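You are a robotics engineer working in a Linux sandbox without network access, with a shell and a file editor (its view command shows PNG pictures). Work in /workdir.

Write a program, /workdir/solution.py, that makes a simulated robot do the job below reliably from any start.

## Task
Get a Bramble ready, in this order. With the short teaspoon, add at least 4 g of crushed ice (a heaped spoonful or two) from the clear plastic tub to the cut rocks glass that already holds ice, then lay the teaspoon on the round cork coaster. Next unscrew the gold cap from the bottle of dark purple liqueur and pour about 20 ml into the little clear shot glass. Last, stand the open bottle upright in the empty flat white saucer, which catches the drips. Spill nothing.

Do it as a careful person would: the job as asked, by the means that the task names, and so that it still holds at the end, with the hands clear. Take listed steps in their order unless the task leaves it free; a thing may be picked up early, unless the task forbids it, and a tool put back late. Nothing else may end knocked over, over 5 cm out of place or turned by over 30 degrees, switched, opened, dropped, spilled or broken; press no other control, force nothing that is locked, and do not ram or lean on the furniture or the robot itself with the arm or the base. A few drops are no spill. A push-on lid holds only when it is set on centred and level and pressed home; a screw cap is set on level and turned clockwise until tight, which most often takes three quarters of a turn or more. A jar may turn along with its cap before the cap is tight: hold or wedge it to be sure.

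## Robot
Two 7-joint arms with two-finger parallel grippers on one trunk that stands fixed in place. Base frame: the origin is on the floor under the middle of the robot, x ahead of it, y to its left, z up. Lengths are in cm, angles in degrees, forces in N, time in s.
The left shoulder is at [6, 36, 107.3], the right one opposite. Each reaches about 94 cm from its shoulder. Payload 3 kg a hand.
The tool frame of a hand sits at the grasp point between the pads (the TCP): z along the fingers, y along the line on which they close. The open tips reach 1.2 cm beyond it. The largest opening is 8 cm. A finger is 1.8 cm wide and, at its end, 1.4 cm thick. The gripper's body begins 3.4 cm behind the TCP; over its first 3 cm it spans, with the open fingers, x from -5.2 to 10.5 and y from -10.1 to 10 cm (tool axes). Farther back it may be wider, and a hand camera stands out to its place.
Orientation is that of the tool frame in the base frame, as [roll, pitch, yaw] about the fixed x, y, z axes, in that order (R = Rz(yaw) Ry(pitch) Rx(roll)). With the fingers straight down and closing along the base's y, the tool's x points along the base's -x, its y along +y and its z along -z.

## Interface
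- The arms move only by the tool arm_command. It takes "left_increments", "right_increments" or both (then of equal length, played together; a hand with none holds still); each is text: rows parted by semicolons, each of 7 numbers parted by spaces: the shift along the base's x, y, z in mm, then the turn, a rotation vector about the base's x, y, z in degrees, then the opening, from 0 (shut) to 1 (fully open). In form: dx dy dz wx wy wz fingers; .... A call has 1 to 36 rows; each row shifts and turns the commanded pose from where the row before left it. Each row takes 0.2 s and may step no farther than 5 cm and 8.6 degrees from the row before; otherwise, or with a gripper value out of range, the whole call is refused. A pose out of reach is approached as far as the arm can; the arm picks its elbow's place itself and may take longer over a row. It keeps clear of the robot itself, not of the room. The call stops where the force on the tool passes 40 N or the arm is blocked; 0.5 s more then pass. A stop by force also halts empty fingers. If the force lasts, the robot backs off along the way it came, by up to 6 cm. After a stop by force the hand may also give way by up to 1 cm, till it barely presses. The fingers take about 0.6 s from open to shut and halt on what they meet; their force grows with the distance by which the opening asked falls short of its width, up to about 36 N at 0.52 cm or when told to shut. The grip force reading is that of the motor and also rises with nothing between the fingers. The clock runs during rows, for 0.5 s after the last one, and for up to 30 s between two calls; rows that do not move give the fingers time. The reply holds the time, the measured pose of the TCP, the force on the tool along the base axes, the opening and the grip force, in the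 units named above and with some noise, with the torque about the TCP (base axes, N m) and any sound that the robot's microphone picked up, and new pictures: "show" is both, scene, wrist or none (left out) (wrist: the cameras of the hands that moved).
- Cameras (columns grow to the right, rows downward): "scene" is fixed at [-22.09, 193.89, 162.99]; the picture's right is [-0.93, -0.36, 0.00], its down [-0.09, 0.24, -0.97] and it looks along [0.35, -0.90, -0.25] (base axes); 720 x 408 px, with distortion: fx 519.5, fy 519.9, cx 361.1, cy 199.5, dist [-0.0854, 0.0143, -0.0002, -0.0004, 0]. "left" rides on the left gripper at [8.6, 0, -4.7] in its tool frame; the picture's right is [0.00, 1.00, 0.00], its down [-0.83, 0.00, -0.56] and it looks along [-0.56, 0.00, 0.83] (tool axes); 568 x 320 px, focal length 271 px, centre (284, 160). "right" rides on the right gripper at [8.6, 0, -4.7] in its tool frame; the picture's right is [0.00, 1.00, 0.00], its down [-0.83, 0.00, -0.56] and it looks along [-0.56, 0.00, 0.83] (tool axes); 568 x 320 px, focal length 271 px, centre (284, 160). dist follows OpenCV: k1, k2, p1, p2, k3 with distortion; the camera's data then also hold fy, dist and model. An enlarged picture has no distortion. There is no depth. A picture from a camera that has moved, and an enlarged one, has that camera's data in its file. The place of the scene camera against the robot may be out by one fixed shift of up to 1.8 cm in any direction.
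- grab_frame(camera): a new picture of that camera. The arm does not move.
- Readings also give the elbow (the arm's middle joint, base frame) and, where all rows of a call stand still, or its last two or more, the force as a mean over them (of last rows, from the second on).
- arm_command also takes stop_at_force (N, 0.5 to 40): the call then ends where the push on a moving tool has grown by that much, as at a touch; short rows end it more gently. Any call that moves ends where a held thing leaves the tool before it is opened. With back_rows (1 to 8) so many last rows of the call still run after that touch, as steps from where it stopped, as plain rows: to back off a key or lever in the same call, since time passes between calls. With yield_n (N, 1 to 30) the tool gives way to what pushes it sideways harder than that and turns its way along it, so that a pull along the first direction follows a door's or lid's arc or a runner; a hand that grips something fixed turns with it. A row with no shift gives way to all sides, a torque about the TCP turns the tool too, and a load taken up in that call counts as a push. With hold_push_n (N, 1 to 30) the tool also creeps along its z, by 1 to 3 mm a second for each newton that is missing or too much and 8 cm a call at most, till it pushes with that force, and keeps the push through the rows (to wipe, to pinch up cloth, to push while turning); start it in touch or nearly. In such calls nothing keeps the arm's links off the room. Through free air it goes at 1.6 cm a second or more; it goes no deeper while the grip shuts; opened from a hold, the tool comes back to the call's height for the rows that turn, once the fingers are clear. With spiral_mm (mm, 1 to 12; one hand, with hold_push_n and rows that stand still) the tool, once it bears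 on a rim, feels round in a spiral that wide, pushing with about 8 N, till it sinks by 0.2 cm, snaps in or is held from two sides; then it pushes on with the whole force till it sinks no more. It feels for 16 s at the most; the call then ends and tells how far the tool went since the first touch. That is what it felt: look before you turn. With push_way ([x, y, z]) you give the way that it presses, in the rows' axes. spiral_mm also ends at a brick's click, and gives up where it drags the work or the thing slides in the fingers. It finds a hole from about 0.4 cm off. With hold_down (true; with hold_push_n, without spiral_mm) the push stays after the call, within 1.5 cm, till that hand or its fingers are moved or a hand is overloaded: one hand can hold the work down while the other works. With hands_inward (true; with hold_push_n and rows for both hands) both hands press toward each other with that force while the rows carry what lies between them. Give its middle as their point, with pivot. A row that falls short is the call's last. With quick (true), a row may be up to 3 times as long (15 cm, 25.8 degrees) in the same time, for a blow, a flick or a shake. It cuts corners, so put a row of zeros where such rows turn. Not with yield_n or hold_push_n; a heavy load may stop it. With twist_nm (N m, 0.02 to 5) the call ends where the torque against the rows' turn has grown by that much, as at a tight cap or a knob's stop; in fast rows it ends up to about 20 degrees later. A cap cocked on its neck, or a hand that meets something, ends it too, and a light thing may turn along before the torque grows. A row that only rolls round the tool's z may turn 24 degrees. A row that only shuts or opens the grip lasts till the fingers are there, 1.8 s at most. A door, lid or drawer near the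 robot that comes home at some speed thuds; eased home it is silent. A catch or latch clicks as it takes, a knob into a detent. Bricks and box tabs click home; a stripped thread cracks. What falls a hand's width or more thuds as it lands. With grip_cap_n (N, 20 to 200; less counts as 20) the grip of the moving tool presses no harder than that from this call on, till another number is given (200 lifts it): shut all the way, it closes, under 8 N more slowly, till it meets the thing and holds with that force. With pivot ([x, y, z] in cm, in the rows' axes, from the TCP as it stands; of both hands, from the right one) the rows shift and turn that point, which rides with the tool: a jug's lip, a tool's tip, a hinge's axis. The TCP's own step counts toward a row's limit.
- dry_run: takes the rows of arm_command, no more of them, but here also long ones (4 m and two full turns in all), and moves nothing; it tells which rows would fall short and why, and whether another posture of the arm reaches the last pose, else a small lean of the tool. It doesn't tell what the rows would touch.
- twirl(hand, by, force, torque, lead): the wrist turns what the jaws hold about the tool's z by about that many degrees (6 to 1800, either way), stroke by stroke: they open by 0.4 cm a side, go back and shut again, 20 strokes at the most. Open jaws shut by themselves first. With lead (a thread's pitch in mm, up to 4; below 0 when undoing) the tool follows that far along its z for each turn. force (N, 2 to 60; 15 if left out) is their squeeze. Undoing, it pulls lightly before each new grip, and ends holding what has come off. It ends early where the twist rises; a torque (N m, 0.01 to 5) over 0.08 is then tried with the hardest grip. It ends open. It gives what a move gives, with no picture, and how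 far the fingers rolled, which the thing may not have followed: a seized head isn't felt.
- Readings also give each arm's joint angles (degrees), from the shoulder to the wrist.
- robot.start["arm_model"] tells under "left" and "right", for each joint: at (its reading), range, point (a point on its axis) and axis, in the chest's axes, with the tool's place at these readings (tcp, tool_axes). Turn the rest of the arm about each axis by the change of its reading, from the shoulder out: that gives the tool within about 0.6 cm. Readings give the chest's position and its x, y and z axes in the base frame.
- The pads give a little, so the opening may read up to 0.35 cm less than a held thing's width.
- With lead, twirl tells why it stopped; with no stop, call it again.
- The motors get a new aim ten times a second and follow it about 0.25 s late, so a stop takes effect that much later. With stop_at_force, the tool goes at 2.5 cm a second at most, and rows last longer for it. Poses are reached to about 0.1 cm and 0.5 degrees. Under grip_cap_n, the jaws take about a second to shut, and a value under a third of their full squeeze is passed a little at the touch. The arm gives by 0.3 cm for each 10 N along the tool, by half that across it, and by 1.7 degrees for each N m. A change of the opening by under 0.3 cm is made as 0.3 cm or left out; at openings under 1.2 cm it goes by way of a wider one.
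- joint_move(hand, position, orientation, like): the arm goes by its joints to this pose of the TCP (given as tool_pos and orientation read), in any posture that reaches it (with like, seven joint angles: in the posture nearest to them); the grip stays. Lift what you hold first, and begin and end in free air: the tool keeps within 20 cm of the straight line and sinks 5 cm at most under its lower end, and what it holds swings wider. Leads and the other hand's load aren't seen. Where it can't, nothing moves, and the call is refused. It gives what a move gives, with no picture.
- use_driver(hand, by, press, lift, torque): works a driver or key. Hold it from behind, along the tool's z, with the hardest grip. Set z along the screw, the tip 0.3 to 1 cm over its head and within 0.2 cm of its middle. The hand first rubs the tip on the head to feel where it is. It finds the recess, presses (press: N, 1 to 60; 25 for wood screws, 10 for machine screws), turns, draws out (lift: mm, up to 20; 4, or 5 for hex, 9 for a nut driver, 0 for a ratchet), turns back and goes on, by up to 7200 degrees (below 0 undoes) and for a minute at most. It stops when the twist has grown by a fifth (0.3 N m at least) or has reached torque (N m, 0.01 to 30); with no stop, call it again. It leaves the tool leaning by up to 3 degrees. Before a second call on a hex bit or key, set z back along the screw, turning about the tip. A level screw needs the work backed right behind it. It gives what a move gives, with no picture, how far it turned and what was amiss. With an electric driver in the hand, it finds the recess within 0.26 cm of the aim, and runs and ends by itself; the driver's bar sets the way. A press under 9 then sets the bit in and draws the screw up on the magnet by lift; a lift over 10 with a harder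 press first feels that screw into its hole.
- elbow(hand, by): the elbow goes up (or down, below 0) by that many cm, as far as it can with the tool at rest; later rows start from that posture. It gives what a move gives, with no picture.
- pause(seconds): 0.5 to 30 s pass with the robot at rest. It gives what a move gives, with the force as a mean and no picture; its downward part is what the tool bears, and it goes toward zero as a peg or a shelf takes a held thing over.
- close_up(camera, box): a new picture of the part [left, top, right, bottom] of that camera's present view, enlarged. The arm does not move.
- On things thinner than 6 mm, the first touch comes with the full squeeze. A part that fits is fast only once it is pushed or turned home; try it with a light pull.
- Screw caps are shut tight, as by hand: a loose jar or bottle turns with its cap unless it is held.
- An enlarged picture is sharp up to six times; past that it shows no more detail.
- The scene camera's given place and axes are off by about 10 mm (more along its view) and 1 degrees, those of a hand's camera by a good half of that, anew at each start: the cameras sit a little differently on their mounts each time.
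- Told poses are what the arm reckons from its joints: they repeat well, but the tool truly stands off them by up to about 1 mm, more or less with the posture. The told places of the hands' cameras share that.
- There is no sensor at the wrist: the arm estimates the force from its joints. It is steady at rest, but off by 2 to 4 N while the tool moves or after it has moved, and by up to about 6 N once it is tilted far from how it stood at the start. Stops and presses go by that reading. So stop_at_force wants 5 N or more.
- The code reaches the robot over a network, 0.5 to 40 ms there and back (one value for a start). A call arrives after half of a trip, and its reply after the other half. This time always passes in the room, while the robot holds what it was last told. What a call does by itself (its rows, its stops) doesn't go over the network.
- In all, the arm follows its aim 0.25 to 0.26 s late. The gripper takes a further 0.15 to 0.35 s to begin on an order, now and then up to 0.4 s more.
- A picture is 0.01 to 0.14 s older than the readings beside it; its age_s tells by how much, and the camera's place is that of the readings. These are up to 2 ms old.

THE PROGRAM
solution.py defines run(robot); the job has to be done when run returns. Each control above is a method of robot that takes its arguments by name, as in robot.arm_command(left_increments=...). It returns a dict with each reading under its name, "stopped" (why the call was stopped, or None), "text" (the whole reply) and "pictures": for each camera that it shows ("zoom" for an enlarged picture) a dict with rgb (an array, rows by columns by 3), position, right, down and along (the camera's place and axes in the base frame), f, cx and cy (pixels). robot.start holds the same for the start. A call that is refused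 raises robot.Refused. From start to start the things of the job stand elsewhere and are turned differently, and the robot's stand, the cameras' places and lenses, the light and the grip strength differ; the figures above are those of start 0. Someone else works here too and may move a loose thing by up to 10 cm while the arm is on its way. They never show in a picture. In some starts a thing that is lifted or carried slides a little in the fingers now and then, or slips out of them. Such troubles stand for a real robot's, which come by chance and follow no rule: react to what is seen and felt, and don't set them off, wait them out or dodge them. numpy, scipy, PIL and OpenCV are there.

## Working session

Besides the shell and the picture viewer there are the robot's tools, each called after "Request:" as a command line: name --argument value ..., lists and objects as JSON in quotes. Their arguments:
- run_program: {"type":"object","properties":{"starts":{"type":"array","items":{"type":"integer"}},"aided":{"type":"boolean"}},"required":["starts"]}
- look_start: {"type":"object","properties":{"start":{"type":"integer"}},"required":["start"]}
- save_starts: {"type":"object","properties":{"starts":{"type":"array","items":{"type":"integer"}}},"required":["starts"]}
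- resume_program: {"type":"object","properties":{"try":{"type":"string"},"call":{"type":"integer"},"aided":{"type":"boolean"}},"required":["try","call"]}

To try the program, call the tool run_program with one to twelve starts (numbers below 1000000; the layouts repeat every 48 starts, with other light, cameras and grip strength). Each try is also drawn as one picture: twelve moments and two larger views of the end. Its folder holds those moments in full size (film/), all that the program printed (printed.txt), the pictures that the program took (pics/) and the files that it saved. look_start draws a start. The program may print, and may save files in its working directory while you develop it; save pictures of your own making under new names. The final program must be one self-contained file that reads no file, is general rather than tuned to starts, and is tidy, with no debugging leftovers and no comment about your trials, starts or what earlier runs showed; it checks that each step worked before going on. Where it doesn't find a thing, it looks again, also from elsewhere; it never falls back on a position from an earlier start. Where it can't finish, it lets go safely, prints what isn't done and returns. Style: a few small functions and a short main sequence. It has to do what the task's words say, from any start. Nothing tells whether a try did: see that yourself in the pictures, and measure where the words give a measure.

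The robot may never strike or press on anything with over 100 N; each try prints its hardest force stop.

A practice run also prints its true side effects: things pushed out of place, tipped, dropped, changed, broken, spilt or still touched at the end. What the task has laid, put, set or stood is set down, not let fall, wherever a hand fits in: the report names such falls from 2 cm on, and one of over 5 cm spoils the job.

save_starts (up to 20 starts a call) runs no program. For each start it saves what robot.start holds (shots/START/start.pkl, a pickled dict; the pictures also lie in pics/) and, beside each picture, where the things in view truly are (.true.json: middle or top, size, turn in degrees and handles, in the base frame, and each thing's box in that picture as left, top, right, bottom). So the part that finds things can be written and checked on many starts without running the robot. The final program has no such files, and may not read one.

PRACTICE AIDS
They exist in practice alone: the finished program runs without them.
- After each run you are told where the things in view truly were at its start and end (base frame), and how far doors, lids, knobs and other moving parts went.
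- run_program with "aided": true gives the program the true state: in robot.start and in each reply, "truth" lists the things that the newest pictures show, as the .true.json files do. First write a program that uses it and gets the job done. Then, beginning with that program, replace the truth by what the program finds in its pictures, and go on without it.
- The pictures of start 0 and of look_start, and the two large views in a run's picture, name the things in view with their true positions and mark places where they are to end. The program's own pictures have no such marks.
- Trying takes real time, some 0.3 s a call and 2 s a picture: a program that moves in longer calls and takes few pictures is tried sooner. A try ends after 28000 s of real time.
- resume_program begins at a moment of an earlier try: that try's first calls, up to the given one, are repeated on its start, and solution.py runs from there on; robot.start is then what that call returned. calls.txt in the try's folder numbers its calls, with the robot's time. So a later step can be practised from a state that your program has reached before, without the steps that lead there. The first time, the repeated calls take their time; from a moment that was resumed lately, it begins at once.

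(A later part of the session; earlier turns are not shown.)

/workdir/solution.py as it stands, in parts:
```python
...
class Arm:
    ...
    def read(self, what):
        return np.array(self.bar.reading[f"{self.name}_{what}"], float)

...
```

View /workdir/v/l.png

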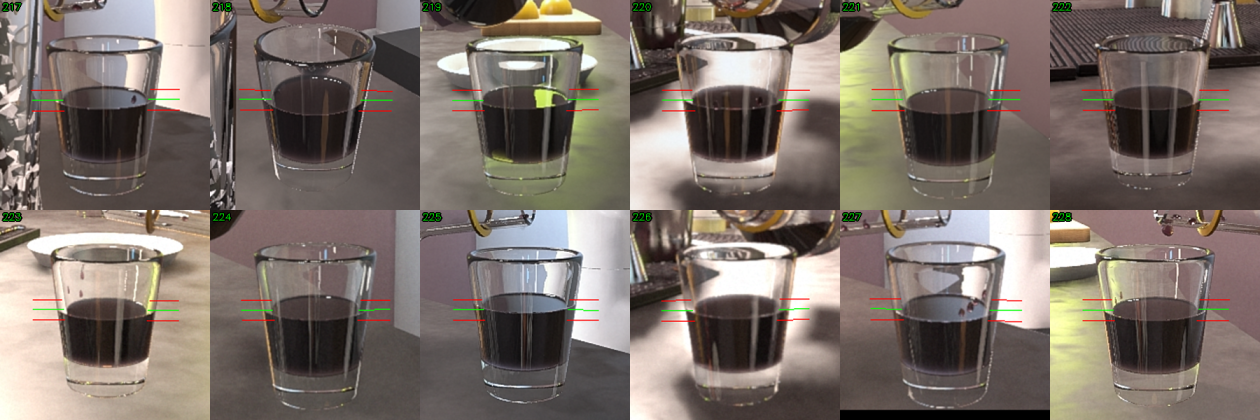

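View /workdir/v/s.png

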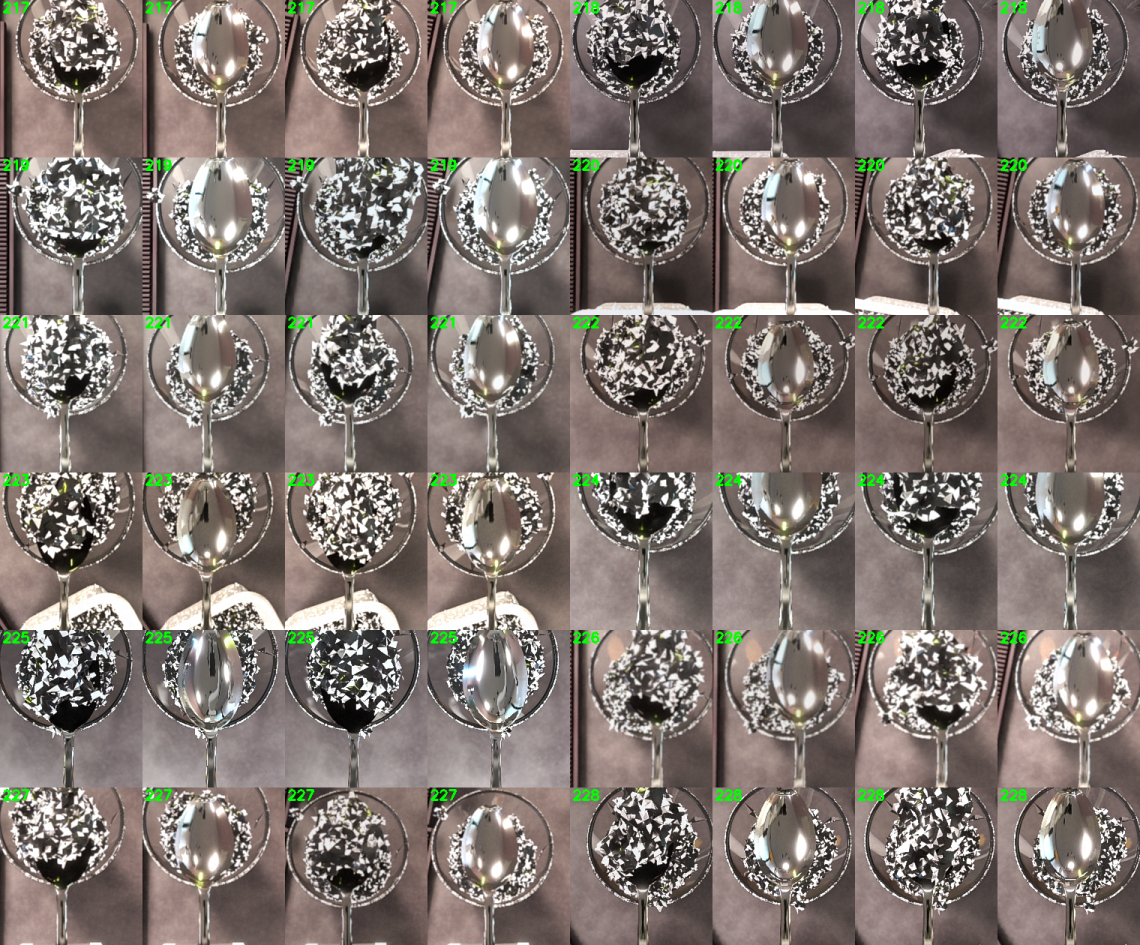

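View /workdir/v/c.png

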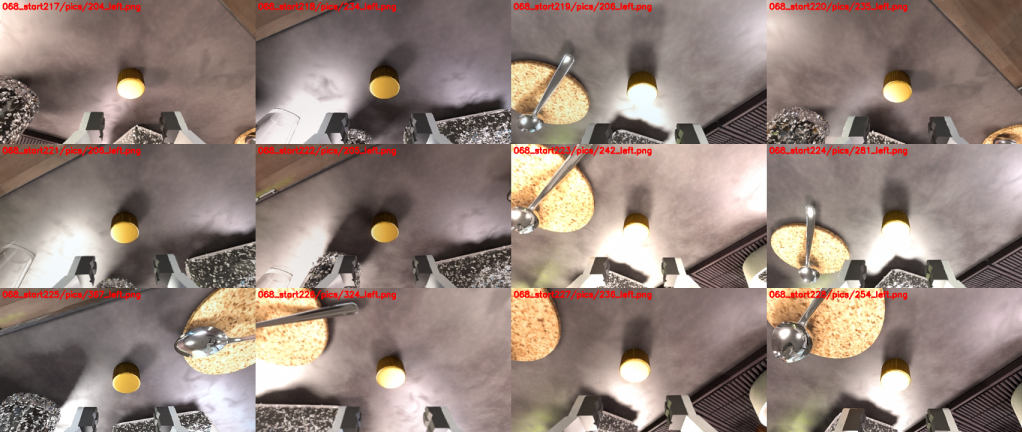

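```bash
cd /workdir && cmp solution.py final_v6.py && echo same && python3 -c "import ast;ast.parse(open('solution.py').read());print('parses')" && wc -l solution.py && grep -nE "open\(|truth|pickle|imwrite|\.save\(|np\.load" solution.py; echo checked
```

```text
same
parses
1548 solution.py
checked
```

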